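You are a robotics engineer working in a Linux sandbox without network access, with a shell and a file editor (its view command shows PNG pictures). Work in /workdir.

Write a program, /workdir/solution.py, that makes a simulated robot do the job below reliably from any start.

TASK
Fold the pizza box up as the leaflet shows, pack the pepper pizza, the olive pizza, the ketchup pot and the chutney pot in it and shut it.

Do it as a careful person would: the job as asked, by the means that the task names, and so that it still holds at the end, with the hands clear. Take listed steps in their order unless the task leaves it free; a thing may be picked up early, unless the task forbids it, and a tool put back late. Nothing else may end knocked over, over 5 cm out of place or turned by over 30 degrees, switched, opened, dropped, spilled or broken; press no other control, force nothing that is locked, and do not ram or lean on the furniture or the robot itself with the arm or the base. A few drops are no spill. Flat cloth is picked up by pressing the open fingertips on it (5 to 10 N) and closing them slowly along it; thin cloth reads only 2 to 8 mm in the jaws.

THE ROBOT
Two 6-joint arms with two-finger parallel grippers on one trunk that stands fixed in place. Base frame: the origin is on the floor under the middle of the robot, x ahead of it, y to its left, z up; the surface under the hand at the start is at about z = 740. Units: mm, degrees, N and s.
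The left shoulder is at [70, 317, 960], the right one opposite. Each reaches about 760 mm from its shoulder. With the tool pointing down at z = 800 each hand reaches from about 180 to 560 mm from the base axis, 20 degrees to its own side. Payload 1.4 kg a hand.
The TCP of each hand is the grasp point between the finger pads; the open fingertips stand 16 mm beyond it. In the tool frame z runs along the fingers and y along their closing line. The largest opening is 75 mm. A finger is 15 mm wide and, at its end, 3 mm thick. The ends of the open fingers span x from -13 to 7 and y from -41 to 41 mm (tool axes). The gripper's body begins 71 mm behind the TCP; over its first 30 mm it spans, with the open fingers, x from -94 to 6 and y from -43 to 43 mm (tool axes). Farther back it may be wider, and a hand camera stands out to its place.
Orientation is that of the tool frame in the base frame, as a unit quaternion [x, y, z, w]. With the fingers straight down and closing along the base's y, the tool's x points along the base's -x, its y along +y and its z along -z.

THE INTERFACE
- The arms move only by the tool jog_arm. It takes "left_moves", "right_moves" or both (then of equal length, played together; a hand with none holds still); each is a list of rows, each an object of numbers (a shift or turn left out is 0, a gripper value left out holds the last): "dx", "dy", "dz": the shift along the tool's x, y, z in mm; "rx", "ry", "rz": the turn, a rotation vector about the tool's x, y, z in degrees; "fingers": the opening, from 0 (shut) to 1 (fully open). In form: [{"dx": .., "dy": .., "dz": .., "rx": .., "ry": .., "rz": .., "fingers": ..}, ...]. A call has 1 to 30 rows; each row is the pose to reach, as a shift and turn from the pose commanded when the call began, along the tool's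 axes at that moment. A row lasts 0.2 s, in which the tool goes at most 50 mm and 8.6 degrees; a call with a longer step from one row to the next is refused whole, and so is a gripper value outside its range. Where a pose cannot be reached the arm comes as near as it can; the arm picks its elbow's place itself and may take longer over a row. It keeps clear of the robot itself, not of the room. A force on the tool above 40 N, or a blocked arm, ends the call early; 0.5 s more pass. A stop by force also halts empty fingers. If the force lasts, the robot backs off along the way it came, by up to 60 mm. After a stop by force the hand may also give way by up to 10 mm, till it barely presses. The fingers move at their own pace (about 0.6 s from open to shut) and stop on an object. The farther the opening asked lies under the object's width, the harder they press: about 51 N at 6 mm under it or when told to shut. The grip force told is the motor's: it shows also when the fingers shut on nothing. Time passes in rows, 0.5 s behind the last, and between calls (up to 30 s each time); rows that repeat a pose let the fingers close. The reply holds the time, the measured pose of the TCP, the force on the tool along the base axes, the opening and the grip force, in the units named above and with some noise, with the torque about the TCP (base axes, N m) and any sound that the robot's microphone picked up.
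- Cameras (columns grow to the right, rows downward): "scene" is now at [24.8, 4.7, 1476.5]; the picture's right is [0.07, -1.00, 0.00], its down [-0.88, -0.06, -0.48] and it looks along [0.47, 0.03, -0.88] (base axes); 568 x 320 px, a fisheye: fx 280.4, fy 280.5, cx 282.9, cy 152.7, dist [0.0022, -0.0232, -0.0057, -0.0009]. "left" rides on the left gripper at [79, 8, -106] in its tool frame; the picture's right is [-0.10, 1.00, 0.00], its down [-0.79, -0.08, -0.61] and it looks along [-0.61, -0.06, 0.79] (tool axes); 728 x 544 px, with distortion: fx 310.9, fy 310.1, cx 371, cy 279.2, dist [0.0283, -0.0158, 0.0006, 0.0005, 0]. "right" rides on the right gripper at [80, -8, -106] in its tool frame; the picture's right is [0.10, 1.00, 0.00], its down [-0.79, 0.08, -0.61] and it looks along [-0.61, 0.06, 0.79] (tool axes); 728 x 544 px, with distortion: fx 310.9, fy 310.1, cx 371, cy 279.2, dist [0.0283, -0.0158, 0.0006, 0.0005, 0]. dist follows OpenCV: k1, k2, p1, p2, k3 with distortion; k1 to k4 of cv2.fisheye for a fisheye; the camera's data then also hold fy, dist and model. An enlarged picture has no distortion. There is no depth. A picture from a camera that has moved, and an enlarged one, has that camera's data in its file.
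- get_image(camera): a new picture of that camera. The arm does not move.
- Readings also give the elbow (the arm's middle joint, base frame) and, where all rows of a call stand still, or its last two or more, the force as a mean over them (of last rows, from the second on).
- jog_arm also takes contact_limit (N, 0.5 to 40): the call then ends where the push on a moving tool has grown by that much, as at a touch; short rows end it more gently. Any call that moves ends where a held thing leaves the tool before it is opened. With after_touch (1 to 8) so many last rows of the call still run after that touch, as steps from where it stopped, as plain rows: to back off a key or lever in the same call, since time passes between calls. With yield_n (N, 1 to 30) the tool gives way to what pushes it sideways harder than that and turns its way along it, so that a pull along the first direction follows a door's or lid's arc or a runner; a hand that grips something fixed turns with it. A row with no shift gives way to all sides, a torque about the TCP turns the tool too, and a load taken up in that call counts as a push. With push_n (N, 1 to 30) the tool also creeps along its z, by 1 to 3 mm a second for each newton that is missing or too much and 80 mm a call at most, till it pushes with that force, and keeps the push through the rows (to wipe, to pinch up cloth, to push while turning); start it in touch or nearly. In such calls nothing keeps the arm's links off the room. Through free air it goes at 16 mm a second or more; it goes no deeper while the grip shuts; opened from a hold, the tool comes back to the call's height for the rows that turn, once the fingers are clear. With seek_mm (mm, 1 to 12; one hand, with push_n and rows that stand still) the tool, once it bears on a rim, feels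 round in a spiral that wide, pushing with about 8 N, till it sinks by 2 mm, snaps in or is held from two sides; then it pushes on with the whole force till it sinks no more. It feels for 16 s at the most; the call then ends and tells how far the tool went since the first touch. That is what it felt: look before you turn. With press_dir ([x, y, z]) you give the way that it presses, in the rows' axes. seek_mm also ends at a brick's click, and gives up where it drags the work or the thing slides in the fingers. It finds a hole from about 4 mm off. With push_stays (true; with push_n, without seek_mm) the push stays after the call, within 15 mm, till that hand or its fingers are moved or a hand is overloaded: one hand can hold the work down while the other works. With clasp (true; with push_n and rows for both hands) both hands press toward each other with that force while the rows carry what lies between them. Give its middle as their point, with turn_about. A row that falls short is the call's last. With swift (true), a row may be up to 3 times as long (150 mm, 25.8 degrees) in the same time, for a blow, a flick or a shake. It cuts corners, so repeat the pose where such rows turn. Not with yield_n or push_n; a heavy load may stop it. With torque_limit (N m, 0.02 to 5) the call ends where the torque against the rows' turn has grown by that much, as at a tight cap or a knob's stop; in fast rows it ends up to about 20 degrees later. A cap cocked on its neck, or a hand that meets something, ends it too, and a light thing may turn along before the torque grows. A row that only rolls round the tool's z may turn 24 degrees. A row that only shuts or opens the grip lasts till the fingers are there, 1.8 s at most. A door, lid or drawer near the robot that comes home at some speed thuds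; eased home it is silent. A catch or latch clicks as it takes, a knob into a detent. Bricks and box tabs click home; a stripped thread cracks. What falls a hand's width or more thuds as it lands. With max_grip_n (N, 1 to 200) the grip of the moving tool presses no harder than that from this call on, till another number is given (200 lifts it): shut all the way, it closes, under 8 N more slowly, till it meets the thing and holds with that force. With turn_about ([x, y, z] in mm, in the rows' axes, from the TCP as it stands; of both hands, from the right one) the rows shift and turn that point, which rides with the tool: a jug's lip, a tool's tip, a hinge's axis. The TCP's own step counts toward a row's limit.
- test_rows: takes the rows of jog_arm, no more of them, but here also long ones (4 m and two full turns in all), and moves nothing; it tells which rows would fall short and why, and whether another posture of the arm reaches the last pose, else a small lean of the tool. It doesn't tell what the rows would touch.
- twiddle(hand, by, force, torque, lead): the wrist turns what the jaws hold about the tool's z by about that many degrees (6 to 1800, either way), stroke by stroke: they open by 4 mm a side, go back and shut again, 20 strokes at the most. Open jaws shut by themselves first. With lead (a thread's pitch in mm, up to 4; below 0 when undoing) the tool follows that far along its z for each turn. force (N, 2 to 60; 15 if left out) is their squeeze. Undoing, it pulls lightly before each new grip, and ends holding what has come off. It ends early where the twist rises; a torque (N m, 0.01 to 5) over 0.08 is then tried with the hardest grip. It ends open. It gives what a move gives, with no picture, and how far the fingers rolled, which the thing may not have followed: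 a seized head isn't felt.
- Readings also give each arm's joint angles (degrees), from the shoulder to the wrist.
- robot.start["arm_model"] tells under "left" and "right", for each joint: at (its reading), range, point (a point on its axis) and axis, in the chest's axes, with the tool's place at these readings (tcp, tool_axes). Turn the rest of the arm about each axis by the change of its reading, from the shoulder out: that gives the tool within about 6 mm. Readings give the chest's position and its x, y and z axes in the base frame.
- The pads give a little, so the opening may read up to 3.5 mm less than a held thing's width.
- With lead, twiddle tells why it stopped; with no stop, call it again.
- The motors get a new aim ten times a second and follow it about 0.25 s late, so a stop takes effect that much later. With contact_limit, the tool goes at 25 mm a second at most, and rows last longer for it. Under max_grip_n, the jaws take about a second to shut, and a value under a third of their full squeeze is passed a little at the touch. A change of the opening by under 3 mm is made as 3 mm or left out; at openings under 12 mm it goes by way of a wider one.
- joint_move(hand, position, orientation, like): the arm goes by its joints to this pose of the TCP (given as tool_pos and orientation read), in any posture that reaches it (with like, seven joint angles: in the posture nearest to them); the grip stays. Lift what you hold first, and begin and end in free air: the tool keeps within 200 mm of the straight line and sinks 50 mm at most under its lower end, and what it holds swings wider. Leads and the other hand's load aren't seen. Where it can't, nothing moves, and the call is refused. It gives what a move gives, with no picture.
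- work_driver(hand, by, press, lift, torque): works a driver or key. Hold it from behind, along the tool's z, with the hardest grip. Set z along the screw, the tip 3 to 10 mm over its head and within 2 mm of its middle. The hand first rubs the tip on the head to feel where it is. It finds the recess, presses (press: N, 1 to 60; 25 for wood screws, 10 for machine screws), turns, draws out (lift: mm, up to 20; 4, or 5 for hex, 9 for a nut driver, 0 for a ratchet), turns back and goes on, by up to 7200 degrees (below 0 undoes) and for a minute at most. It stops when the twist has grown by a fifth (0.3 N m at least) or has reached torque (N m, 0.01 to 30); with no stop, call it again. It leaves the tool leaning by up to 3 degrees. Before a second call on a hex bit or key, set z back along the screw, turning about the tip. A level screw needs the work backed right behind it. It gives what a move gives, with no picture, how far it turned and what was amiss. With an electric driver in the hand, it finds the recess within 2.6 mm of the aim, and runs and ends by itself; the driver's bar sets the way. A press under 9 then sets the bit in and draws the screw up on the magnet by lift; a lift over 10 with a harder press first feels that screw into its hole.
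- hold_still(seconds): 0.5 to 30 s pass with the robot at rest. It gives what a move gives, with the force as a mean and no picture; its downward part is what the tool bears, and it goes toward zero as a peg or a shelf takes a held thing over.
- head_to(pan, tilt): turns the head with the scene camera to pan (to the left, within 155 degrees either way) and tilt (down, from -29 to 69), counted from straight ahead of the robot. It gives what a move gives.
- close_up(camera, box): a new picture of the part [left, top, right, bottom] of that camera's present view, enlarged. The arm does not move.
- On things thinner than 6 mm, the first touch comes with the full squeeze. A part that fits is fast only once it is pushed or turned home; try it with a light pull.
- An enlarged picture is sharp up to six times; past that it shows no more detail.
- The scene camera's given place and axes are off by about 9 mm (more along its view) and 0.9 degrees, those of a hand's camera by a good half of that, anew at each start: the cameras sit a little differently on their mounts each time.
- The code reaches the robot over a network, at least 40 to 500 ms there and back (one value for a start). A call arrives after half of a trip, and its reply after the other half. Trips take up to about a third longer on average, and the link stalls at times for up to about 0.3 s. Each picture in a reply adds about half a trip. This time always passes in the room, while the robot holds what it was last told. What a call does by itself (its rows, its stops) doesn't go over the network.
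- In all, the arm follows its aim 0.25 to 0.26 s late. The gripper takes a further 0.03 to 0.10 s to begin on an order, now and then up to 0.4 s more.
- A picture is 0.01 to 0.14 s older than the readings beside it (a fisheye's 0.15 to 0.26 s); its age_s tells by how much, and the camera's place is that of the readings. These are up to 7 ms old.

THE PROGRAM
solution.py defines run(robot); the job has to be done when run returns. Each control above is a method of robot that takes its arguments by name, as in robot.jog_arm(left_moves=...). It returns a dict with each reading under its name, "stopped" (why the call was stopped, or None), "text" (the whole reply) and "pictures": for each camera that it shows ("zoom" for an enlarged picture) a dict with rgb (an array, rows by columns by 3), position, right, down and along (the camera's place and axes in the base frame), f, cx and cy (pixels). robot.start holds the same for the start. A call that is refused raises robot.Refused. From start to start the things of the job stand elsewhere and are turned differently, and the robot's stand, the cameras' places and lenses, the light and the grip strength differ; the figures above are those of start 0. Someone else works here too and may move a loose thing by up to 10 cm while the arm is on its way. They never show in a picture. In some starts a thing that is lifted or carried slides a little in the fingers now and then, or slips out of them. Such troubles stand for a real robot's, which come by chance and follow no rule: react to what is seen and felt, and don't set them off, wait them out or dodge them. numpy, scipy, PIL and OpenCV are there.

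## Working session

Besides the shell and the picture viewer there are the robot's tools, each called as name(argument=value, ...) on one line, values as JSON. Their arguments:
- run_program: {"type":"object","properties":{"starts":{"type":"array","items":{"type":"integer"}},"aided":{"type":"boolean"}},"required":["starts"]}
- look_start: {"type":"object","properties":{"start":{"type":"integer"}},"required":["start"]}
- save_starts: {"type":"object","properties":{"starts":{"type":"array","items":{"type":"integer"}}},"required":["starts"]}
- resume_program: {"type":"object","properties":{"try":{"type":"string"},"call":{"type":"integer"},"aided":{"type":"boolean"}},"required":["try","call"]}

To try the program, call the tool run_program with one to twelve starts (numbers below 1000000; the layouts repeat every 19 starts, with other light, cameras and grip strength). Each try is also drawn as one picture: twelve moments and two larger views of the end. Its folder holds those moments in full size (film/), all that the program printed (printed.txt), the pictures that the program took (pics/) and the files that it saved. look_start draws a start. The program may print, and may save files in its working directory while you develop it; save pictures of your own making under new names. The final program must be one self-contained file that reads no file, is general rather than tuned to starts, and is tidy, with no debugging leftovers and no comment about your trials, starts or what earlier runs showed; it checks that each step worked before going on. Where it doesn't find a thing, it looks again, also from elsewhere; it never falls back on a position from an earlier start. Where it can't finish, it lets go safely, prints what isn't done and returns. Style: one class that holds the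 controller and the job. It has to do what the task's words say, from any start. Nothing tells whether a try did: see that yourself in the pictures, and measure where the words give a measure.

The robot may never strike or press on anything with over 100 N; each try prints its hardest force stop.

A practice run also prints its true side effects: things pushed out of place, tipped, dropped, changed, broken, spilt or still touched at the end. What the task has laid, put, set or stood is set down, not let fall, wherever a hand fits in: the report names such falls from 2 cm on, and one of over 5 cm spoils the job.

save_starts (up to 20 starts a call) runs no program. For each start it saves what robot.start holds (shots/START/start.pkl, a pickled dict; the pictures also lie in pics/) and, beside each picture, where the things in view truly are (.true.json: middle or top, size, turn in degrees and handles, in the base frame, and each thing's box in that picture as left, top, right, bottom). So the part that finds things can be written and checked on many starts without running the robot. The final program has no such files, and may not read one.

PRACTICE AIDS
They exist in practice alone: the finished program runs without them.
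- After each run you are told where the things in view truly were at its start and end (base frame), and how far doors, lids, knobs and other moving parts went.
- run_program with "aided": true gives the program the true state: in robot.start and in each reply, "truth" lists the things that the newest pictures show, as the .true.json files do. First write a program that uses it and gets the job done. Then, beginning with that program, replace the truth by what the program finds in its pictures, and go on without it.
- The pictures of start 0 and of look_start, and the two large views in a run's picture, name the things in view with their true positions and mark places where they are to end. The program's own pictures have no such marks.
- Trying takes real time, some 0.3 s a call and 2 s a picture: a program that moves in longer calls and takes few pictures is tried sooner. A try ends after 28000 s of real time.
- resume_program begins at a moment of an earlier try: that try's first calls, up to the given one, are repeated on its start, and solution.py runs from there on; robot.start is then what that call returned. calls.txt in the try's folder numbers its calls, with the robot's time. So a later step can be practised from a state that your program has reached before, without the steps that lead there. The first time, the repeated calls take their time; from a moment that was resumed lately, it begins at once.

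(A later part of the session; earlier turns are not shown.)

```bash
cd /workdir && cat src/c_see.py src/d_plan.py src/e_fold.py
```

```text
    # ---------------------------------------------------------------- pictures

    def picture(self, camera):
        """A hand camera's picture without distortion, and with the camera's calibrated place."""
        raw = self.call('get_image', camera=camera)['pictures'][camera]
        lens = vec([raw['f'], 0, raw['cx']], [0, raw['fy'], raw['cy']], [0, 0, 1])
        position, axes = self.read_pose(camera)
        view = {'rgb': cv2.undistort(raw['rgb'], lens, np.array(raw['dist'])), 'camera': camera,
                'f': vec(raw['f'], raw['fy']), 'c': vec(raw['cx'], raw['cy']),
                'q': self.solve(camera, position, axes), 'opening': self.reading[camera + '_grip_width'],
                'given': ((raw['position'] - position) @ axes, axes.T @ vec(raw['right'], raw['down'], raw['along']).T)}
        view['position'], view['axes'] = self.camera_pose(view, self.offsets[camera], self.mounts[camera])
        return view

    def camera_pose(self, view, offsets, mount):
        position, axes = view['given'][0] + mount[:3], turn(mount[3:]) @ view['given'][1]
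        if view['camera'] == 'scene':
            return position, axes
        tcp, tool, _ = self.chain(view['camera'], view['q'] + offsets)
        return tcp + tool @ position, tool @ axes

    @staticmethod
    def project(view, points, slack=None):
        """Pixels and depths of points; the slack shifts and turns the camera."""
        position, axes = view['position'], view['axes']
        if slack is not None:
            position, axes = position + slack[..., None, :3], turn(slack[..., 3:]) @ axes
        local = (points - position) @ axes
        depth = np.maximum(local[..., 2], 1e-3)
        if 'fisheye' not in view:
            return local[..., :2] / depth[..., None] * view['f'] + view['c'], depth
        aside = np.hypot(local[..., 0], local[..., 1]) + 1e-9
        angle = np.arctan2(aside, local[..., 2])
        radius = angle * np.polyval(np.r_[view['fisheye'][::-1], 1], angle ** 2)
        return local[..., :2] * (radius / aside)[..., None] * view['f'] + view['c'], depth

    @staticmethod
    def sample(image, pixels, order=1, outside=0.0):
        return map_coordinates(image, [pixels[..., 1], pixels[..., 0]], order=order, cval=outside)

    def fit_flat(self, view, spread):
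        """Fits a camera's shift and turn to the outline of the flat blank. Gives them, their weights and the
        number of outline points that agree."""
        _, places, outward = self.rim
        origin, frame = self.box_frame()
        points, normals = origin + (places + CARD / 2 * Z) @ frame.T, outward @ frame.T
        rgb = view['rgb'].astype(np.float32)
        blue = cv2.GaussianBlur(rgb[..., 2], (0, 0), 0.7)
        dark = cv2.morphologyEx((rgb.max(2) < 0.45 * np.percentile(blue, 85)).astype(np.uint8), cv2.MORPH_OPEN, np.ones((9, 9)))
        hidden = cv2.dilate(dark, np.ones((9, 9)))
        size = vec(*blue.shape[::-1])

        def outline(slack, every=1):
            pixels, depth = self.project(view, points[::every], slack)
            along = unit(self.project(view, points[::every] + np.cross(Z, normals[::every]), slack)[0] - pixels + 1e-9)
            across = np.stack([-along[..., 1], along[..., 0]], -1)
            return pixels, along, across, (depth > 30) & ((pixels > 5) & (pixels < size - 5)).all(-1)

        def refine(slack):
            for reach in (20, 14, 9, 6, 4, 3):
                pixels, along, across, seen = outline(slack)
                steps = np.arange(-reach - 1, reach + 1.1, 0.5)
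                line = pixels[:, None] + across[:, None] * steps[:, None]
                profile = np.mean([self.sample(blue, line + shift * along[:, None]) for shift in (-2, 0, 2)], 0)
                drop = (profile[:, :-4] - profile[:, 4:]) * (self.sample(hidden, line[:, 2:-2], 0, 1) == 0)
                steps = steps[2:-2]
                best = np.argmax(np.minimum(drop, 60) * np.exp(-(steps / reach) ** 2 / 2) + 0.05 * drop, 1)
                peak = drop[np.arange(len(best)), best]
                seen &= peak > 15
                weight = np.maximum(drop - peak[:, None] / 2, 0) * (abs(steps - steps[best][:, None]) < 2.1)
                target = (pixels * across).sum(1) + weight @ steps / (weight.sum(1) + 1e-9)
                for _ in range(5):
                    trials = slack + np.vstack([np.zeros(6), 0.01 * np.eye(6)])
                    errors = (self.project(view, points[seen], trials)[0] * across[seen]).sum(-1) - target[seen]
                    slopes = (errors[1:] - errors[0]) / 0.01
                    trust = 1 / (1 + (errors[0] / max(reach / 5, 0.7)) ** 2) ** 2
                    prior = np.diag(1.5 * reach / spread ** 2)
                    weights = slopes * trust @ slopes.T
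                    slack = slack - np.linalg.solve(weights + prior, slopes * trust @ errors[0] + prior @ slack)
            return slack, weights, int((abs(errors[0]) < 1).sum())

        guesses = self.random.normal(size=(2500, 6)) * spread * self.random.uniform(0.3, 1.2, (2500, 1))
        pixels, _, across, seen = outline(guesses, 4)
        soft = cv2.GaussianBlur(blue, (0, 0), 4)
        drop = self.sample(soft, pixels - 7 * across) - self.sample(soft, pixels + 7 * across)
        score = (np.clip(drop, -15, 45) * seen * (self.sample(hidden, pixels, 0, 1) == 0)).sum(1)
        return max((refine(guess) for guess in guesses[np.argsort(-score)[:4]]), key=lambda fit: fit[2])

    def fingertip_pixels(self, views):
        """Where the tips of the open fingers show: they stay dark in all pictures of that hand."""
        grey = np.max([view['rgb'].mean(2) for view in views], 0).astype(np.float32)
        tcp, tool, _ = self.chain(views[-1]['camera'], views[-1]['q'] + self.offsets[views[-1]['camera']])
        found = []
        for pixel in self.project(views[-1], tcp + vec([7, -39, TIP], [7, 39, TIP]) @ tool.T)[0]:
            left, top = pixel.astype(int) - 36
            window = cv2.resize(grey[top:top + 86, left:left + 72], None, fx=4, fy=4, interpolation=cv2.INTER_CUBIC)
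            dark = window < (np.percentile(window[-60:], 15) + np.percentile(window, 70)) / 2
            labels = cv2.connectedComponents(cv2.morphologyEx(dark.astype(np.uint8), cv2.MORPH_OPEN, np.ones((9, 9))))[1]
            rows, columns = np.nonzero(labels == 1 + np.bincount(labels[-8:].ravel(), minlength=2)[1:].argmax())
            if len(rows) == 0 or rows.min() == 0:
                return None
            found.append([left + (columns[rows < rows.min() + 10].mean() + 0.5) / 4 - 0.5, top + rows.min() / 4 - 0.5])
        return np.array(found)

    def hand_errors(self, fits, tips, offsets, mount, box):
        """Weighted misfits of a hand's calibration with its pictures of the blank."""
        errors = [offsets / [1.5, 1.5, 2, 3, 3, 3], mount / [5, 5, 6, 0.5, 0.5, 0.5]]
        origin, frame = self.box_frame(box)
        for view, position, axes, whiten in fits:
            p, r = self.camera_pose(view, offsets, mount)
            errors.append(whiten @ np.r_[p - origin - frame @ position, turn_vector(r @ (frame @ axes).T)])
        if tips is not None:
            camera = dict(view, position=view['given'][0] + mount[:3], axes=turn(mount[3:]) @ view['given'][1])
            errors.append((self.project(camera, vec([7, -39, TIP], [7, 39, TIP]))[0] - tips).ravel() / 0.7)
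        return np.concatenate(errors)

    def measure_camera(self, view, spread):
        """A camera's pose in the box frame, by the flat blank, or None."""
        slack, weights, agreeing = self.fit_flat(view, spread)
        if agreeing < 90:
            return None
        scatter = 4 * np.linalg.inv(weights + 1e-4 * np.eye(6)) + np.diag(vec(1.2, 1.2, 1.2, 0.25, 0.25, 0.25) ** 2)
        axes = self.box_frame()[1].T @ turn(slack[3:]) @ view['axes']
        return view, self.in_box(view['position'] + slack[:3]), axes, np.linalg.inv(np.linalg.cholesky(scatter))

    def lookouts(self, hand, count):
        """Unlike postures from which the hand's camera sees much of the blank."""
        n = 1500
        places = self.in_room(self.random.uniform([-170, -260, 90], [170, 200, 150], (n, 3)))
        tilts = self.random.uniform(-38, 38, (n, 3)) * [1, 1, 0]
        axes = turn(tilts) @ about(2, self.random.uniform(-180, 180, n)) @ np.diag([-1.0, 1, -1])
        q = self.solve(hand, places, axes)
        keep = (self.joint_margin(hand, q) > 10) & (self.clearance(hand, q, OPEN) > 45)
        q, places, axes = q[keep], places[keep], axes[keep]
        outline = self.in_room(self.rim[1][::6])
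        outline = outline[outline[:, 0] > PLATFORM[1, 0]]
        local = ((outline - places[:, None]) @ axes - [80, 0, -106]) @ about(1, -37.7)
        seen = ((abs(local[..., 1]) < 1.1 * local[..., 2]) & (local[..., 0] < 0.85 * local[..., 2])
                & (local[..., 0] > -0.15 * local[..., 2]) & (local[..., 2] < 420)).sum(1)
        q = q[np.argsort(-seen)[:max(len(q) // 3, count)]]
        chosen = [q[0]]
        while len(chosen) < min(count, len(q)):
            distances = np.linalg.norm((q[:, None] - np.array(chosen)) * [1.5, 1.5, 1.5, 1, 1, 0.6], axis=-1)
            chosen.append(q[distances.min(1).argmax()])
        return sorted(chosen, key=lambda posture: posture[5])

    def calibrate_hand(self, hand):
        """Finds the hand's joint offsets and its camera's mount from pictures of the flat blank."""
        views, fits, tips = [], [], None
        for q in self.lookouts(hand, 6):
            self.travel(hand, np.r_[q, OPEN], rest=2)
            views.append(self.picture(hand))
            fit = self.measure_camera(views[-1], vec(14, 14, 12, 2.6, 2.6, 2.6) * (1, 0.7, 0.5)[min(len(fits), 2)])
            if fit:
                fits.append(fit)
                tips = self.fingertip_pixels(views) if len(views) > 2 else None
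                values = least_squares(lambda v: self.hand_errors(fits, tips, v[:6], v[6:], self.box), np.zeros(12),
                                       loss='soft_l1', f_scale=2).x
                self.offsets[hand], self.mounts[hand] = values[:6], values[6:]
        if len(fits) < 3:
            raise Trouble(f'the {hand} camera does not make out the blank')
        return fits, tips

    # ---------------------------------------------------------------- choosing hands and postures

    @staticmethod
    def tool_axes(push, back=0.0, lean=0.0, flip=1):
        """Fingers down and closing along the way of the push; leaning back from that way, and sideways."""
        upright = np.stack([np.cross(flip * push, -Z), flip * push, -Z], 1)
        return turn(back * np.cross(push, Z)) @ upright @ about(1, lean)

    @staticmethod
    def option(axes, places, opening, finger=0, cost=0.0, **more):
        """One way to do a step: the places that a fingertip passes in the box frame, with the tool's axes."""
        places = np.array(places, float)
        axes = np.broadcast_to(axes, (len(places), 3, 3))
        return dict(axes=axes, tcp=places - axes @ vec(0, finger * opening / 2, TIP), opening=opening,
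                    finger=finger, cost=cost, **more)

    def clear_of_card(self, options, angles, skip, wanted=8.0):
        """The options in which the hand keeps off the panels that it isn't meant to touch."""
        balls = self.hand_balls(options[0]['opening'])
        middles = np.array([o['tcp'][:, None] + balls[:, :3] @ o['axes'].transpose(0, 2, 1) for o in options])
        distance = (self.card_distance(middles, angles, skip) - balls[:, 3]).min((1, 2))
        return [dict(o, cost=o['cost'] + max(wanted - d, 0) / wanted) for o, d in zip(options, distance) if d > 0]

    @staticmethod
    def tightness(room, least, ample):
        """The cost of having little room."""
        return np.where(room > least, 5 * np.maximum((ample - room) / (ample - least), 0) ** 3, np.inf)

    def rate(self, hand, options, boxes):
        """The cost of each option for a hand, with the box at each of these places; and the joint angles."""
        origin, frame = self.box_frame(boxes)
        frame = frame[:, None, None]
        tcp = origin[:, None, None] + apply(frame, [o['tcp'] for o in options])
        q = self.solve(hand, tcp, frame @ np.array([o['axes'] for o in options]))
        margin = self.joint_margin(hand, q).min(-1)
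        usable = (margin > 1) & (abs(np.diff(q[..., 5])).max(-1, initial=0) < 150)
        middles, radii = self.arm_balls(hand, q[usable], options[0]['opening'])
        room = np.full(margin.shape, -1.0)
        room[usable] = (self.room_distance(middles) - radii).min((-1, -2))
        cost = [o['cost'] for o in options] + self.tightness(margin, 1, 15) + self.tightness(room, 4, 26)
        if 'foot' in options[0]:
            feet = origin[:, None] + apply(frame[:, 0], [o['foot'] for o in options])
            cost = cost + self.tightness(self.table_room(feet), 6, 25)
        return cost, q

    def choose(self, works, holds, boxes, fares):
        """The cheapest place for the box, with an option for the working hand and one for the other."""
        best = (np.inf,)
        for hand in HANDS:
            work_cost, work_q = self.rate(hand, works, boxes)
            order = np.argsort(work_cost.min(1) + fares)[:60]
            order = order[np.isfinite(work_cost[order].min(1))]
            if len(order) == 0:
                continue
            if holds is None:
                n, i = order[0], work_cost[order[0]].argmin()
                best = min(best, (fares[n] + work_cost[n, i], boxes[n], dict(works[i], hand=hand), None), key=lambda plan: plan[0])
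                continue
            hold_cost, hold_q = self.rate(OTHER[hand], holds, boxes[order])
            bound = work_cost[order].min(1) + hold_cost.min(1) + fares[order]
            for m in np.argsort(bound)[:16]:
                if bound[m] >= best[0]:
                    break
                n = order[m]
                i, j = (np.argsort(cost)[:min(50, np.isfinite(cost).sum())] for cost in (work_cost[n], hold_cost[m]))
                gap = self.gap(self.arm_balls(hand, work_q[n, i][:, None], works[0]['opening']),
                               self.arm_balls(OTHER[hand], hold_q[m, j][None, :, -1:], holds[0]['opening'])).min(-1)
                total = fares[n] + work_cost[n, i][:, None] + hold_cost[m, j] + self.tightness(gap, 18, 60)
                a, b = np.unravel_index(total.argmin(), total.shape)
                if total[a, b] < best[0]:
                    best = (total[a, b], boxes[n], dict(works[i[a]], hand=hand), dict(holds[j[b]], hand=OTHER[hand]))
        return best

    def hold_options(self, spots, angles):
        """Ways to press the base on the table with the shut fingers."""
        options = []
        tilts = [(0, 0)] + list(itertools.product((20, 36), range(0, 360, 45)))
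        for spot, (tilt, toward), roll in itertools.product(spots, tilts, range(0, 360, 60)):
            axes = turn(tilt * vec(*cos_sin(toward), 0)) @ about(2, roll) @ np.diag([-1.0, 1, -1])
            options.append(self.option(axes, [vec(*spot[:2], CARD + 60), vec(*spot[:2], CARD)], 0, cost=spot[2] + (tilt / 50) ** 2, spot=vec(*spot[:2], CARD), foot=vec(*spot[:2], 0)))
        return self.clear_of_card(options, angles, ['base'] + [name for name in angles if self.lies_flat(name, angles)])

    def lies_flat(self, name, angles):
        return name == 'base' or (abs(angles[name]) < 8 and self.lies_flat(PANELS[name][0], angles))

    # ---------------------------------------------------------------- strokes

    def on_panel(self, name, point, **changes):
        """Where a point of the flat blank lies in the box frame, with some creases at other angles."""
        angles = dict(self.angles, **{key.replace('_', ' '): value for key, value in changes.items()})
        axes, shift = self.panel_frames(angles)[name]
        return shift + axes @ vec(*point)

    def stroke(self, way, place, force=(0, 0, 0), opening=None, axes=None):
        """The waypoint for the working fingertip of an option at a place in the box frame."""
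        frame = self.box_frame()[1]
        return self.waypoint(way['hand'], self.in_room(place), frame @ (way['axes'][0] if axes is None else axes),
                             way['opening'] if opening is None else opening, way['finger'], frame @ vec(*force))

    def felt(self, way):
        """Where the working fingertip is, in the box frame."""
        return self.in_box(self.fingertip(way['hand'], way['finger']))

    def press(self, hold):
        """Presses the base on the table."""
        hand, spot = hold['hand'], hold['spot']
        self.settle(hand, self.stroke(hold, spot + 10 * Z))
        self.move({hand: [self.stroke(hold, spot - 3 * Z)]}, 5)
        spot = self.felt(hold)
        self.move({hand: [self.stroke(hold, spot, -force * Z) for force in (8, 16, 24)]}, 8)
        self.bear_down(hand, self.stroke(hold, spot, -24 * Z), 0, 23)
        self.st('hold', hand)

    def let_up(self, hold):
        spot = self.felt(hold)
        self.move({hold['hand']: [self.stroke(hold, spot, -6 * Z), self.stroke(hold, spot + 8 * Z), self.stroke(hold, spot + 68 * Z)]}, 20)

    def ear_pose(self, ear, flip, lean, angle, side):
        """The place between the fingertips and the tool's axes that hold an ear at these angles of its own and of its side."""
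        sign, end = SIDES[ear.split()[0]], 1 if 'back' in ear else -1
        axes, shift = self.panel_frames({**self.angles, ear: angle, PANELS[ear][0]: side})[ear]
        grasp = np.stack([flip * end * Y, np.cross(-sign * X, flip * end * Y), -sign * X], 1) @ about(1, -flip * lean)
        return shift + axes @ vec(sign * 131, end * (93.1 + 40 - lean / 8), CARD / 2), axes @ grasp

    def ear_options(self, ear):
        """Ways to take an ear from above and turn it in, all the way or a part of it."""
        options, start = [], self.angles[ear]
        grasps = [(1, 0), (1, 14), (1, 28), (-1, -24), (-1, -12), (-1, 0), (-1, 12), (-1, 24)]
        for (flip, lean), askew, (most, cost) in itertools.product(grasps, (0, 24), ((145, 0), (132, 0.6), (100, 1.4), (80, 1.8))):
            if most > 100 or start < 30:
                above = self.ear_pose(ear, flip, lean, start, 86)[0] + 50 * Z
                places, axes = zip(*[self.ear_pose(ear, flip, lean, angle, 86) for angle in np.linspace(start + askew, most, 5)])
                options.append(self.option(np.array([axes[0], *axes]), [above, *places], 44, cost=cost + (lean / 40) ** 2 + askew / 80,
                                           flip=flip, lean=lean, most=most, askew=askew))
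        return options

    def fold_ear(self, way, ear):
        hand, side, most = way['hand'], self.angles[PANELS[ear][0]], way['most']

        def hold(angle, side, opening, height=0.0, askew=0.0):
            place = self.ear_pose(ear, way['flip'], way['lean'], angle, side)[0]
            axes = self.ear_pose(ear, way['flip'], way['lean'], angle + askew, side)[1]
            return self.stroke(way, place + height * Z, opening=opening, axes=axes)

        start, upright = self.angles[ear], max(side, 84)
        self.settle(hand, hold(start, side, 44, 30, way['askew']))
        self.move({hand: [hold(start, side, 44, 0, way['askew']), hold(start, side, 16, 0, way['askew']),
                          hold(start + way['askew'], upright, 0)]}, 10, rest=4, max_grip_n=25)
        self.st('grip', hand)
        start += way['askew']
        for part in np.array_split(np.linspace(start, most, 24), 3):
            self.move({hand: [hold(angle, upright, 0) for angle in part]}, 12)
            self.st(f'ear {part[-1]:.0f}', hand)
        self.snap()
        self.call('hold_still', seconds=20 if most == 132 else 8)
        rest = 0.62 * most
        self.move({hand: [hold(angle, upright, 0) for angle in np.linspace(most, rest, 10)] + [hold(rest, upright, 30)] * 3 + [hold(rest, upright, 30, 55)]}, 15)
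        self.st('rest', hand)

    def front_options(self):
        """Ways to raise the front wall with one finger and to fold its inner wall down with the other."""
        path = [(-185, 95, 0), (-185, 35, 0), (-155, 80, -18), (-152, 2, 14), (-98, 45, 14), (-98, 45, 40), (-98, 22, 0), (-98, 75, 0)]
        return [self.option([self.tool_axes(Y, back, lean, flip) for _, _, back in path], [(x, y, z) for y, z, _ in path], OPEN, -flip,
                            (lean / 45) ** 2 + abs(x) / 100, x=x, lean=lean, flip=flip)
                for x, lean, flip in itertools.product((-20, 0, 20), (-30, -15, 0, 15, 30), (1, -1))]

    def lift_front(self, way):
        """Pulls the front wall off the table by the upright inner wall."""
        hand, wall = way['hand'], self.angles['front wall']
        slope = wall + self.angles['wall top']

        def hold(share, opening, height=0.0):
            angle, upright = wall + share * (56 - wall), slope + share * (108 - slope)
            place = self.on_panel('inner wall', (way['x'], -178, CARD / 2), front_wall=angle, wall_top=upright - angle)
            axes = self.tool_axes(Y, np.clip(90 - upright, -18, 14), way['lean'], way['flip'])
            return self.stroke(dict(way, finger=0), place + height * Z, opening=opening, axes=axes)

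        self.settle(hand, hold(0, 50, 35))
        self.move({hand: [hold(0, 50), hold(0, 16), hold(0, 0)]}, 10, rest=4, max_grip_n=30)
        self.st('grip', hand)
        self.move({hand: [hold(share, 0) for share in np.linspace(0, 1, 12)]}, 8, rest=2)
        self.st('lifted', hand)
        self.move({hand: [hold(share, 0) for share in np.linspace(1, 0.5, 5)] + [hold(0.5, 40)] * 3 + [hold(0.5, 40, 40)]}, 10)
        self.st('rest', hand)

    def lock_front(self, way):
        hand, x = way['hand'], way['x']

        def spot(y, z, back, opening=OPEN, push=0.0, down=0.0, asked=None):
            axes = self.tool_axes(Y, back, way['lean'], way['flip'])
            row = self.stroke(way, vec(x, y, z), push * Y, opening, axes)
            row[:6] += self.spring(hand, row[:6], vec(0, -way['finger'] * opening / 2, TIP), -down * Z)
            return np.r_[row[:6], opening if asked is None else asked]

        def behind(angle):
            _, y, z = self.on_panel('front wall', (0, -152, -1), front_wall=angle)
            height = min(z - 4, 16)
            return spot(y + height * 0.25, min(z - height + max(angle - 70, 0) / 2, 45), 14, push=2 + angle / 30)

        wall = self.angles['front wall']
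        _, y, z = self.on_panel('front wall', (0, -152, -1))
        self.move({hand: [spot(y - 12, 75, 14)]}, 20)
        self.settle(hand, spot(y - 12, z + 15, 14))
        self.move({hand: [spot(y - 12, max(z - 16, 1), 14)]}, 10)
        self.move({hand: [behind(angle) for angle in np.linspace(wall, 90, 12)]}, 8)
        self.st('wall', hand, way['finger'])
        self.move({hand: [spot(-98.1, 44, back, push=5) for back in (20, 27, 34, 40)]}, 8)
        self.st('tilted', hand, way['finger'])
        self.snap()
        rows = []
        for slope, back, radius in ((36, 40, 33), (20, 34, 33), (0, 23, 33), (-20, 15, 33), (-35, 11, 34), (-50, 7, 36), (-60, 3, 39)):
            c, s = cos_sin(slope)
            ahead, z = 8.2 + radius * c - 1.5 * s, 52 + radius * s + 1.5 * c + (4 if slope > 30 else 0)
            tilt = cos_sin(back)
            rows += [spot(-98.1, z - ahead * tilt[1] / tilt[0], back, ahead / tilt[0], 4, 6 * c * (slope < 10))] * 2
        self.move({hand: rows}, 6, max_grip_n=200)
        self.st('down', hand, way['finger']); self.st('   B', hand, -way['finger'])
        self.heard = ''
        for height in (14, 11, 8):
            self.move({hand: [spot(-98.1, height, 0, 28, 3)]}, 6, max_grip_n=200)
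            self.move({hand: [spot(-98.1, height, 0, 12, 3, 0, 0)]}, 4, rest=6)
            self.st('pinch', hand, way['finger'])
            if self.reading[hand + '_grip_width'] < 12:
                self.move({hand: [spot(-98.1, height, 0, 10, 0, 0, 0)]}, rest=10, max_grip_n=4)
                self.st('eased', hand, way['finger'])
                if 'click' not in self.heard:
                    self.move({hand: [spot(-98.1, height - 3, 0, 10, 0, 8, 0)]}, 3, rest=4, max_grip_n=8)
                    self.st('dragged', hand, way['finger'])
            if 'click' in self.heard:
                break
        self.move({hand: [spot(-98.1 - gap, 14, 0, 10 + 2 * gap) for gap in (5, 10, 15)] + [spot(-113, 80, 0, 40)]}, 15, max_grip_n=200)
        self.st('rest', hand, way['finger'])
        return 'click' in self.heard
```

```bash
cd /workdir && cat src/f_straddle.py src/g_slide.py src/x_dev.py dev/base1.py dev/g5.py; cat tmp/l tmp/v.py; ls dev tmp runs
```

```text
    def straddle_options(self, name):
        """Ways to fold a panel with one hand: one finger pins its parent down, the other takes its edge."""
        hinge, push, width, shifts = self.crease_of(name)
        options = []
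        for shift, lean, flip in itertools.product(shifts, (-30, -15, 0, 15, 30), (1, -1)):
            if name.endswith('wall') and (lean > 0 or shift != -flip * (30 + 0.7 * lean)):
                continue
            middle = hinge + shift * np.cross(push, Z)
            near, far = middle + (OPEN - 6 - width) * push, middle + (width + 6) * push
            axes = [self.tool_axes(push, -tilt, lean, flip) for tilt in (0, 0, 20, self.TILT, self.TILT)]
            options.append(self.option(axes, [near + 65 * Z, near, near, near, far], OPEN, flip, (lean / 45) ** 2,
                                       foot=middle + 15 * push, hinge=middle, push=push, width=width, lean=lean, flip=flip))
        return options

    @staticmethod
    def crease_of(name):
        """A flat panel's crease, the way from its edge to the crease, its width and places along it."""
        if name == 'flap':
            return vec(0, 329.5, CARD / 2), -Y, 41.9, (-45, 0, 45)
        if name.endswith('wall'):
            shifts = (-30, -19.5, -9, 9, 19.5, 30)
            return (vec(0, -149, CARD / 2), Y, 50, shifts) if name == 'inner wall' else (vec(0, -96.6, CARD / 2), Y, 55, shifts)
        sign = SIDES[name.split()[0]]
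        if name.endswith('wing'):
            return vec(sign * 97.1, 252, CARD / 2), -sign * X, 42.2, (-32, 0, 32)
        return vec(sign * 101.6, 0, CARD / 2), -sign * X, 49.9, (-60, -30, 0, 30, 60)

    def span(self, width, foothold, depth, angle):
        """The tool's tilt and opening at which the outer finger holds a panel at this angle, its edge so deep in the jaws."""
        c, s = cos_sin(angle)
        ahead, up = foothold + width * c + CARD / 2 * s, width * s - CARD / 2 * c - CARD / 2
        tilt = min(np.degrees(np.arctan2(up, ahead) - np.arcsin(min(depth / np.hypot(ahead, up), 1))), self.TILT)
        if angle - tilt < 90 and angle < 90 + self.TILT:
            return tilt, np.dot((ahead, up), cos_sin(tilt))
        radius = min((foothold * cos_sin(self.TILT)[1] + CARD) / max(cos_sin(angle - self.TILT)[1], 0.1), width - 12)
        ahead, up = foothold + radius * c + CARD / 2 * s, radius * s - CARD / 2 * c - CARD / 2
        return np.degrees(np.arctan2(up, ahead)), np.hypot(ahead, up)

    def straddle(self, way, angle, goal, dwell=0):
        hand, flip, push, width = way['hand'], way['flip'], way['push'], way['width']
        frame = self.box_frame()[1]
        c, s = cos_sin(angle)
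        for foothold in np.arange(width + 7, 0, -0.5):
            depth = min(width * s, max(width - foothold * cos_sin(self.TILT)[1], 12))
            if self.span(width, foothold, depth, angle)[1] < OPEN - 6:
                break
        foot = way['hinge'] + foothold * push + (CARD / 2 + 6 * abs(cos_sin(way['lean'])[1])) * Z

        def pose(place, tilt, opening, press, lift, asked):
            axes = self.tool_axes(push, -tilt, way['lean'], flip)
            row = self.stroke(way, place, -press * Z, opening, axes)
            q = self.stroke(way, place, opening=opening, axes=axes)[:6]
            row[:6] += self.spring(hand, q, vec(0, -flip * opening / 2, TIP), frame @ axes @ (-lift * Z))
            return np.r_[row[:6], asked]

        tilt, opening = self.span(width, foothold, depth, angle)
        lift = -3 if angle < 6 else 0
        self.settle(hand, pose(foot + 8 * Z, tilt, OPEN, 0, 0, OPEN))
        self.move({hand: [pose(foot - 3 * Z, tilt, OPEN, 0, 0, OPEN)]}, 4)
        foot = self.felt(way)
        trim = self.trim[hand]
        self.move({hand: [pose(foot, tilt, OPEN, press, lift, OPEN) for press in (10, 24)]}, 6)
        self.bear_down(hand, pose(foot, tilt, OPEN, 24, lift, OPEN), flip, 22)
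        self.move({hand: [pose(foot, tilt, opening, 26, lift, opening - 6)]}, 6, rest=3, max_grip_n=self.SQUEEZE)
        self.st(f'squeeze d{foothold:.0f} h{depth:.0f} t{tilt:.0f} w{opening:.0f}', hand, flip); self.st('   B', hand, -flip)
        slack = self.reading[hand + '_grip_width'] - opening
        reached = angle
        while reached < goal:
            rows = []
            for _ in range(3):
                reached = min(reached + 4 + reached / 30, goal)
                tilt, opening = self.span(width, foothold, depth, reached)
                steep = np.clip((reached - tilt - 25) / 25, 0, 1)
                opening += slack * (1 - steep)
                rows.append(pose(foot, tilt, opening, self.PRESS, 3 * (1 - steep), opening - 6 + 4.5 * steep))
                if tilt >= self.TILT and reached - tilt < 42 or tilt > self.TILT + 7:
                    goal = reached
            held = self.move({hand: rows}, 6, holding=True, max_grip_n=self.SQUEEZE + 5 * steep)
            self.st(f'to {reached:.0f} t{tilt:.0f} w{opening:.0f}', hand, flip); self.st('   B', hand, -flip)
            if not held or self.reading[hand + '_grip_width'] > opening + 4.5:
                break
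        if dwell and reached > 120:
            self.call('hold_still', seconds=dwell); self.st('dwell', hand, flip)
        w = self.reading[hand + '_grip_width']
        back = [pose(foot, max(tilt, 25 * steep), o, p, 0, o) for o, p in ((min(w + 8, OPEN), 20), ((w + OPEN) / 2, 15), (OPEN, 10))]
        self.move({hand: back}, 8, max_grip_n=200)
        self.trim[hand] = trim
        self.move({hand: [pose(foot + 8 * Z, max(tilt, 25 * steep), OPEN, 0, 0, OPEN)]}, 8)
        self.st('rest', hand, flip)

    def grip_options(self, sides, ys):
        """Ways to take an upright side from above."""
        options = []
        for side, y, lean, flip in itertools.product(sides, ys, (-32, -16, 0, 16, 32), (1, -1)):
            angle, sign = self.angles[side + ' side'], SIDES[side]
            if angle > 55:
                place = self.on_panel(side + ' side', (sign * 131, y, CARD / 2))
                axes = self.tool_axes(-sign * X, min(90 - angle, 5), lean, flip)
                options.append(self.option(axes, [place + 55 * Z, place], 30, cost=(lean / 60) ** 2, spot=place, side=side))
        skip = [name for name in PANELS if name.endswith('side') or self.lies_flat(name, self.angles) or abs(self.angles[name]) < 20 and name.endswith('ear')]
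        return self.clear_of_card(options, self.angles, skip, 4) if options else []

    def slide(self, goal):
        """Slides the box over the table by one of its sides, toward a new place."""
        boxes = np.linspace(self.box, goal, 9)
        options = self.grip_options(SIDES, (-55, 0, 55))
        plans = []
        for hand in HANDS:
            cost, q = self.rate(hand, options, boxes)
            cost[1:][abs(np.diff(q[:, :, 1, 5], axis=0)) > 90] = np.inf
            worst = np.maximum.accumulate(cost)
            total = worst + 2.0 * np.arange(9)[::-1, None]
            total[:2] = np.inf
            last, best = np.unravel_index(total.argmin(), total.shape)
            plans.append((total[last, best], last, dict(options[best], hand=hand)))
        cost, last, way = min(plans, key=lambda plan: plan[0])
        if not np.isfinite(cost):
            raise Trouble('no hand can move the box')
        hand, place = way['hand'], way['spot']
        self.park(OTHER[hand])
        self.travel(hand, self.stroke(way, place + 55 * Z))
        self.settle(hand, self.stroke(way, place + 30 * Z))
        self.move({hand: [self.stroke(way, place), self.stroke(way, place, opening=0)]}, 12, rest=4, max_grip_n=25)
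        rows = []
        for self.box in np.linspace(boxes[0], boxes[last], 16):
            rows.append(self.stroke(way, place + 3 * Z, opening=0))
        self.move({hand: rows}, 14)
        self.settle(hand, self.stroke(way, place + Z, opening=0))
        self.st('slid', hand)
        self.move({hand: [self.stroke(way, place + Z)] * 3 + [self.stroke(way, place + 55 * Z)]}, 20)
        return last == 8

    def shape_points(self, angles):
        """Points on the outlines of all panels, in the box frame."""
        points = []
        for name, (axes, shift) in self.panel_frames(angles).items():
            outline = np.array(PANELS[name][3])
            outline = np.vstack([outline, (outline + np.roll(outline, -1, 0)) / 2])
            points.append(shift + np.c_[outline, np.full(len(outline), CARD / 2)] @ axes.T)
        points = np.vstack(points)
        return points[np.unique(np.round(points / 25), axis=0, return_index=True)[1]]

    def box_room(self, boxes, angles):
        """How much room the box has at these places: from other things, and from falling off the table."""
        origin, frame = self.box_frame(boxes)
        points = origin[..., None, :] + self.shape_points(angles) @ np.swapaxes(frame, -1, -2)
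        borne = origin[..., None, :] + BORNE @ np.swapaxes(frame, -1, -2)
        return np.minimum(self.room_distance(points).min(-1), self.table_room(borne).min(-1))

    def table_room(self, points):
        normal, distance = self.table_edge
        return points[..., :2] @ normal - distance

    def placements(self, *shapes):
        """Places that the box can be slid to, with room for these shapes too, and the fare for each."""
        steps = np.arange(-240, 241, 30.0)
        moves = np.array(list(itertools.product(steps, steps, np.arange(-45, 46, 15.0))))
        moves = moves[np.hypot(moves[:, 0], moves[:, 1]) < 260]
        now = self.box_room(self.box, self.angles)
        for share in (1, 0.75, 0.5, 0.25):
            moves = moves[self.box_room(self.box + share * moves, self.angles) > min(now - 3 + 15 * share, 15)]
        moves = np.vstack([np.zeros(3), moves])
        for angles in shapes:
            moves = moves[self.box_room(self.box + moves, angles) > np.where(moves.any(1), 15, 4)]
        fares = moves.any(1) * 1.2 + np.hypot(moves[:, 0], moves[:, 1]) / 250 + abs(moves[:, 2]) / 60
        return self.box + moves, fares

import pickle, time, base64, zlib
np.set_printoptions(precision=1, suppress=True, linewidth=220)
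SHORT={'lid flap':'flap','left lid wing':'left wing','right lid wing':'right wing'}
class Dev(PizzaBoxJob):
    def __init__(s, robot):
        s.T={}; s.calls=0; s.out=open('log.txt','w'); s.rec=[]; s.truth(robot.start); super().__init__(robot)
    def truth(s,r):
        for t in r.get('truth',[]) or []: s.T[t['name']]=t
    def call(s,control,**kw):
        r=super().call(control,**kw); s.calls+=1; s.truth(r)
        if r.get('stopped'): s.log('STOPPED',r['stopped'])
        for k in r:
            if 'out of reach' in k: s.log('SHORT',k[:5],r[k],[{a:round(b,1) for a,b in m[0].items()} for n,m in kw.items() if n.endswith('moves')],[len(m) for n,m in kw.items() if n.endswith('moves')],s.trim)
        if control in('jog_arm','hold_still'):
            for l in r.get('text','').split('\n'):
                if l and not l.startswith(('left','right','time_s','chest','head','stopped in','truth')): s.log('TEXT',l[:150])
        return r
    def log(s,*a): print(f'[{s.calls} {s.reading["time_s"]:.0f}s]',*a,file=s.out,flush=True)
    def tang(s): return {SHORT.get(n[10:],n[10:]):t['now'] for n,t in s.T.items() if 'now' in t and n.startswith('pizza box')}
    def tbox(s): b=s.T['pizza box']; return vec(*b['centre'][:2],b['yaw'])
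    def state(s): return ' '.join(f"{''.join(w[0] for w in n.split()).upper()}={a:.0f}" for n,a in s.tang().items() if abs(a-s.__dict__.setdefault('shown',{}).get(n,0))>1.5 and not s.shown.__setitem__(n,a))+f" box{s.tbox()}"+(f" tilt{s.T['pizza box']['tilt']}" if s.T['pizza box']['tilt'] else '')
    def st(s,tag,h,finger=0):
        fr=s.box_frame()[1]; s.log(tag,h[0],'tip',s.in_box(s.fingertip(h,finger)),'F',s.force(h)@fr,'lag',(s.aimed_joints(h)-s.joints(h))[3:],'w',s.reading[h+'_grip_width'],'g',s.reading[h+'_gripper_force'],s.state())
    def snap(s,P=(0,0,20),n=62):
        r=s.call('get_image',camera='scene')['pictures']['scene']
        v=dict(position=np.array(r['position']),axes=vec(r['right'],r['down'],r['along']).T,f=vec(r['f'],r['fy']),c=vec(r['cx'],r['cy']),fisheye=np.array(r['dist']))
        u=np.clip(s.project(v,s.in_room([P]))[0][0],[n,n],[568-n,320-n]); s.call('close_up',camera='scene',box=[int(x) for x in(u[0]-n,u[1]-n,u[0]+n,u[1]+n)]); s.keep()
    def keep(s):
        s.rec.append((s.calls,s.tbox(),s.tang(),{h:s.joints(h) for h in HANDS},dict(s.opening))); pickle.dump(s.rec,open('rec.pkl','wb'))
    def save(s,tag):
        d={k:v for k,v in s.__dict__.items() if k not in('robot','out','rim','reading','rec')}; d['reading']={k:v for k,v in s.reading.items() if k not in('pictures','text','truth','arm_model')}
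        pickle.dump(d,open(f'state_{tag}.pkl','wb')); s.log('SAVED',tag,'call',s.calls)
    def restore(s,blob):
        d=pickle.loads(zlib.decompress(base64.b64decode(blob))); s.__dict__.update(d)
    def route(s,h,goal,opening):
        t=time.process_time()
        try: return super().route(h,goal,opening)
        finally:
            if time.process_time()-t>1.5: s.log('route cpu',h,round(time.process_time()-t,1),s.clearance(h,np.array([s.aimed_joints(h),goal]),opening),s.aimed_joints(h),goal)
    def final(s): s.shown={}; return s.state()
    def settle(s,h,goal,*a):
        super().settle(h,goal,*a); e=s.pose(h)[0]-s.chain(h,goal[:6])[0]
        if np.linalg.norm(e)>3: s.log('UNSETTLED',h,e@s.box_frame()[1],'q',s.joints(h),'lack',goal[:6]-s.joints(h),'trim',s.trim[h],'F',s.force(h))
LEAF={340:(530,-304,-144),327:(541,-304,-142)}
class E(Dev):
    PUSH=13; BACKS=(5,14); TILT=38; SQUEEZE=12; PRESS=31
    table_edge=(vec(.707,-.707),115.)
    def sync(s):
        if type(s.robot).__name__=='Fake' and s.box is not None and s.calls>40: return
        s.box=s.tbox(); s.box[2]%=360; s.angles.update(s.tang())
    def begin(s):
        s.sync(); x,y,yaw=LEAF[int(s.box[0])]
        s.obstacles['leaflet']=(vec(x,y,TABLE),yaw,vec(-210,-96.5,0),vec(210,96.5,265),36)
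        c=np.mean([s.T[n]['centre'] for n in('pepper pizza','olive pizza','ketchup pot','chutney pot')],0)
        s.obstacles['tray']=(vec(*c[:2],TABLE),s.T['pepper pizza']['yaw'],vec(-80,-170,0),vec(80,170,36),0)
        s.park('left','right'); s.call('head_to',pan=-10,tilt=62)
        for h in('right','left'):
            fits,tips=s.calibrate_hand(h); s.log(h,len(fits),s.offsets[h],s.mounts[h],tips is not None,'res',np.abs(s.hand_errors(fits,tips,s.offsets[h],s.mounts[h],s.box))[12:].max()); s.park(h)
    def ready(s,works,holds,shapes=()):
        t=time.process_time()
        r=s.choose(works,holds,s.box[None],np.zeros(1))
        if r[0]>1.5:
            b,f=s.placements(*shapes); r=s.choose(works,holds,b,f); s.log('placements',len(b),r[:2],'cpu',round(time.process_time()-t,1))
            if len(r)>1 and abs(r[1]-s.box).max()>1:
                goal=r[1]
                for i in range(3):
                    done=s.slide(goal); s.call('get_image',camera='scene'); want=s.box; s.sync(); s.log('slid to',want,s.box)
                    if done: break
                r=s.choose(works,holds,s.box[None],np.zeros(1))
        if len(r)==1: raise Trouble('no plan')
        c,_,w,h=r; s.log('plan',round(c,2),w['hand'],{k:w[k] for k in('flip','lean','x','most','askew') if k in w},'x',w['axes'][0][:,0],'z',w['axes'][0][:,2],'hold',h and (h['spot'],h['axes'][0][:,2]),'cpu',round(time.process_time()-t,1))
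        if h: s.park(w['hand']); s.travel(h['hand'],s.stroke(h,h['spot']+55*Z)); s.press(h)
        else: s.park(OTHER[w['hand']])
        s.travel(w['hand'],s.stroke(w,w['tcp'][0]+w['axes'][0]@vec(0,w['finger']*w['opening']/2,TIP)))
        return w,h
    def ear(s,name,n=3):
        for i in range(n):
            s.sync()
            if s.angles[name]>72: break
            w,h=s.ready(s.ear_options(name),s.hold_options([(x,y,0) for x in(-55,0,55) for y in(-55,0,60)],s.angles))
            s.fold_ear(w,name); s.let_up(h); s.snap()
            if type(s.robot).__name__=='Fake': s.angles[name]=.6*w['most']
        s.save(name.replace(' ','_'))
    def front(s):
        s.sync()
        w,h=s.ready(s.front_options(),s.hold_options([(x,y,0) for x in(-55,0,55) for y in(20,45,70)],s.angles))
        if s.angles['front wall']<15: s.lift_front(w); s.snap(); s.sync(); s.save('lifted')
        s.lock_front(w); s.let_up(h); s.snap(); s.save('front')
    def bent(s,name): return s.angles[name]+(s.angles['wall top'] if name=='inner wall' else 0)
    def solo(s,works): return s.ready(works,None)[0]
    def panel(s,name,goal,enough,n=4,dwell=0):
        s.call('get_image',camera='scene'); s.sync(); w=s.solo(s.straddle_options(name))
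        for i in range(n):
            s.sync()
            if s.bent(name)>=enough: break
            try: s.straddle(w,s.bent(name),goal+(6 if s.bent(name)>enough-12 else 0),dwell)
            except Trouble as e:
                s.log('TROUBLE',e); s.move({w['hand']:[s.stroke(w,s.felt(w)+10*Z)]})
        s.move({w['hand']:[s.stroke(w,s.felt(w)+60*Z,axes=w['axes'][2])]})
        s.snap(); s.save(name.replace(' ','_'))
def run(robot):
    s=E(robot); s.restore(BLOB)
    try:
        s.panel('left side',150,85,n=5,dwell=10); s.panel('right side',150,85,n=5,dwell=10)
        s.ear('left front ear'); s.ear('right front ear')
        s.panel('inner wall',172,85,n=6,dwell=8)
        s.front()
    except Trouble as e: print('TROUBLE',e)
    print(s.final())
#!/bin/bash
python /workdir/tmp/lg.py "$@" | sed -E 's/^\[([0-9]+) [0-9]+s\]/\1/; s/ tip / /; s/np.float64//g; s/array//g; s/; the commanded pose is now the measured one//' | cut -c1-200
from util import *
import sys,os
d=sorted(glob.glob('/workdir/runs/*'),key=os.path.getmtime)[-1] if sys.argv[1]=='-' else glob.glob(f'/workdir/runs/{int(sys.argv[1]):03d}_*')[0]
pat=sys.argv[2].split(','); cols=int(sys.argv[3]); w=int(sys.argv[4])
f=[x for x in sorted(glob.glob(d+'/pics/*.png')) if any(p in os.path.basename(x) for p in pat) and '000_' not in os.path.basename(x)]
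if len(sys.argv)>5: f=eval('f['+sys.argv[5]+']')
print(d,len(f)); sheet(f,cols,w=w)
dev:
base1.py
box.py
e1.py
e2.py
e3.py
e4.py
e5.py
f1.py
f2.py
g1.py
g2.py
g3.py
g4.py
g5.py
g6.py
g7.py
lib0.py
state.py
util.py

runs:
002_start0
003_start0
004_start0
005_start0
006_start0
007_start0
008_start0
009_start0
010_start0
011_start0
012_start0
013_start0
014_start2
014_start3
014_start6
014_start8
015_start8
016_start8
017_start8
018_start8
019_start8
020_start8
021_start8
022_start8
023_start8
024_start8
025_start8
026_start8
027_start8
028_start8
029_start8
030_start8
031_start8
032_start8
033_start8
034_start8
035_start8

tmp:
a.png
b.png
blank.png
cal.py
e_fold_G.py
e_fold_push.py
env.py
fake.py
fk
k.py
k2.py
l
lf.py
lg.py
m.py
pnp.pkl
pnp.py
sol_g3.py
t1.py
tab.py
td.py
td2.py
tips.py
util.py
v.py
```

```bash
cd /workdir && cat dev/g6.py dev/g7.py tmp/fake.py tmp/util.py; tmp/l 35 | head -60; ls runs/035_start8 runs/035_start8/pics
```

```text
def run(robot):
    s=E(robot); s.restore(BLOB)
    opts=[s.option(about(0,-t)@about(2,270+r)@np.diag([-1.,1,-1]),[vec(x,-35,110),vec(x,-35,16)],75,spot=vec(x,-35,16),cost=(30-t)/30+abs(r)/60) for t in(15,22,30) for x in(-30,30) for r in(-20,0,20)]
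    w=s.solo(opts); h=w['hand']; s.move({h:[s.stroke(w,w['spot'])]},rest=2)
    v=s.picture(h); s.log(w['spot'],w['axes'][0])
    for P in((37,-88,3),(74,-88,3),(-37,-88,3),(-74,-88,3),(0,-88,40)):
        u=s.project(v,s.in_room([P]))[0][0]; n=46
        try: s.call('close_up',camera=h,box=[int(x) for x in(u[0]-n,u[1]-n,u[0]+n,u[1]+n)])
        except Exception as e: print(e)
def run(robot):
    s=E(robot); s.restore(BLOB)
    try: s.ear('right back ear')
    except Trouble as e: print('TROUBLE',e)
    print(s.final())
"""kinematic stand-in for the robot: catches code errors and planning failures"""
import sys,pickle,json,numpy as np,importlib.util,os
from scipy.spatial.transform import Rotation as Rot
sp=importlib.util.spec_from_file_location('sol','/workdir/solution.py'); sol=importlib.util.module_from_spec(sp); sp.loader.exec_module(sol)
class Fake:
    Refused=Exception
    def __init__(s,st):
        s.start=pickle.load(open(f'/workdir/shots/{st}/start.pkl','rb')); s.start['truth']=json.load(open(f'/workdir/shots/{st}/pics/000_scene.true.json'))['things']
        s.r={k:v for k,v in s.start.items() if k not in('pictures','truth')}; s.r['stopped']=None
        s.p={h:(np.array(s.r[h+'_tool_pos']),Rot.from_quat(s.r[h+'_orientation']).as_matrix()) for h in('left','right')}
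    def jog_arm(s,left_moves=None,right_moves=None,**kw):
        for h,m in(('left',left_moves),('right',right_moves)):
            if not m: continue
            assert len(m)<=30; p0,R0=s.p[h]; lp,lR=p0,R0
            for r in m:
                p=p0+R0@[r['dx'],r['dy'],r['dz']]; R=R0@Rot.from_rotvec([r['rx'],r['ry'],r['rz']],degrees=True).as_matrix()
                assert np.linalg.norm(p-lp)<50 and np.degrees(Rot.from_matrix(lR.T@R).magnitude())<8.6; lp,lR=p,R
            s.p[h]=p,R; s.r=dict(s.r); s.r[h+'_tool_pos']=p.tolist(); s.r[h+'_orientation']=Rot.from_matrix(R).as_quat().tolist(); s.r[h+'_grip_width']=m[-1]['fingers']*75; n=len(m)
        s.r['time_s']+=.7+.2*n; return s.r
    def get_image(s,camera): return {'pictures':s.start['pictures']}
    def close_up(s,**k): return {'pictures':{}}
    def joint_move(s,**k): return s.r
    def head_to(s,**k): return s.r
    def hold_still(s,**k): return s.r
if __name__=='__main__':
    os.makedirs('/workdir/tmp/fk',exist_ok=True); os.chdir('/workdir/tmp/fk')
    def cal(s,h):
        for q in s.lookouts(h,6): s.travel(h,np.r_[q,75])
        raise_=s.picture(h); return [],None
    sol.Dev.calibrate_hand=cal
    sol.Dev.hand_errors=lambda s,*a:np.zeros(13)
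    for st in sys.argv[1:]:
        sol.run(Fake(int(st))); os.system('grep -E "plan" log.txt; tail -1 log.txt')
import sys; sys.path.insert(0,'/workdir/dev')
from lib0 import *
import json,glob
def load(fn):
    p=json.load(open(fn.replace('.png','.json')))
    p={k:(np.array(v) if isinstance(v,list) else v) for k,v in p.items()}
    p['rgb']=cv2.imread(fn)[:,:,::-1].copy(); return p
def sheet(fns,cols,out='/workdir/tmp/a.png',w=None,crop=None):
    ims=[]
    for f in fns:
        i=cv2.imread(f) if isinstance(f,str) else f
        if crop: i=i[crop[1]:crop[3],crop[0]:crop[2]]
        if w: i=cv2.resize(i,(w,int(i.shape[0]*w/i.shape[1])),interpolation=cv2.INTER_AREA)
        i=i.copy()
        if isinstance(f,str): cv2.putText(i,f.split('/')[-1][:-4],(4,16),0,.5,(0,255,255),1)
        ims.append(i)
    H=max(i.shape[0] for i in ims); W=max(i.shape[1] for i in ims)
    rows=(len(ims)+cols-1)//cols; a=np.zeros((rows*H,cols*W,3),np.uint8)
    for k,i in enumerate(ims): a[k//cols*H:k//cols*H+i.shape[0],k%cols*W:k%cols*W+i.shape[1]]=i
    cv2.imwrite(out,a)
def scatter(x,y,c=None,title='',W=400,H=300):
    a=np.full((H,W,3),255,np.uint8); x=np.array(x,float); y=np.array(y,float)
    lo=np.array([x.min(),y.min()]); hi=np.array([x.max(),y.max()])+1e-9
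    def px(u,v): return int(20+(u-lo[0])/(hi[0]-lo[0])*(W-40)),int(H-20-(v-lo[1])/(hi[1]-lo[1])*(H-50))
    cv2.line(a,px(0,lo[1]),px(0,hi[1]),(200,200,200)); cv2.line(a,px(lo[0],0),px(hi[0],0),(200,200,200))
    for i in range(len(x)): cv2.circle(a,px(x[i],y[i]),2,[(200,0,0),(0,0,220),(0,150,0),(0,150,200),(150,0,150)][0 if c is None else int(c[i])%5],-1)
    cv2.putText(a,f'{title} x[{lo[0]:.2f},{hi[0]:.2f}] y[{lo[1]:.2f},{hi[1]:.2f}]',(4,16),0,.42,(0,0,0),1); return a
426 placements 173 ((3.164578864775468), ([426., -80., 108])) cpu 1.8
432 UNSETTLED right [-8 -14.6 11] q [20.2 28.2 104.5 41.8 91.1 -28.3] lack [0 2.1 0 2.6 0.1 0.5] trim [-0.4 3 -1.9 3 0.4 -1.1] F [-5.6 -2.6 1]
438 UNSETTLED right [0.1 -12.5 16.6] q [17.9 49.3 74.3 52.9 91.3 0.2] lack [0 2.3 0.3 1 -0 -0.3] trim [-0.2 3 -0.9 3 -0.1 -0.1] F [-9.9 -2 -0.6]
438 slid r [-100.9 -13.5 48.5] F [1.2 10 -0.6] w 2.2 g 24.0 box[423 -84 107]
440 slid to [426 -80 108] [424 -84 107]
440 plan 0.93 left {'flip': -1, 'lean': -24, 'most': 145, 'askew': 24} x [0.2 -0.9 -0.4] z [-0.2 0.4 -0.9] hold (([-55., 0., 3]), ([0., 0., -1])) cpu 2.1
445 UNSETTLED right [1.3 -11.2 12.9] q [25.4 50.5 77.7 49 89.7 -21.6] lack [0.1 1.7 0.4 0.7 0.3 0.1] trim [-0.2 3 -0 3 -1.3 -1.4] F [0.7 1 1.3]
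450 hold r [-44.7 -30.1 1.3] F [0.5 -2.8 17.4] w 0.0 g 28.7 box[424 -84 107]
456 grip l [88.2 133.2 33.7] F [5.4 -0.7 0.8] w 2.4 g 25.1
457 ear 56 l [68.8 117.5 34.2] F [-4.3 -2.9 6] w 2.4 g 25.0
458 ear 101 l [63.8 89.1 34] F [-3.9 -0.9 5.3] w 2.4 g 24.7 RS=90
459 ear 145 l [78.2 65.5 33.1] F [3.6 4.6 2.4] w 2.4 g 25.6
463 rest l [55.1 89.4 86.8] F [-1.4 -0.3 -4.3] w 30.5 g 0.0 RBE=85
466 SAVED right_back_ear call 466

runs/035_start8:
calls.txt
film
film.png
log.txt
pics
printed.txt
rec.pkl
solution.py
state_right_back_ear.pkl

runs/035_start8/pics:
480_zoom.json
480_zoom.png
495_scene.json
495_scene.png
515_scene.json
515_scene.png
516_zoom.json
516_zoom.png
520_scene.json
520_scene.png
521_zoom.json
521_zoom.png
```

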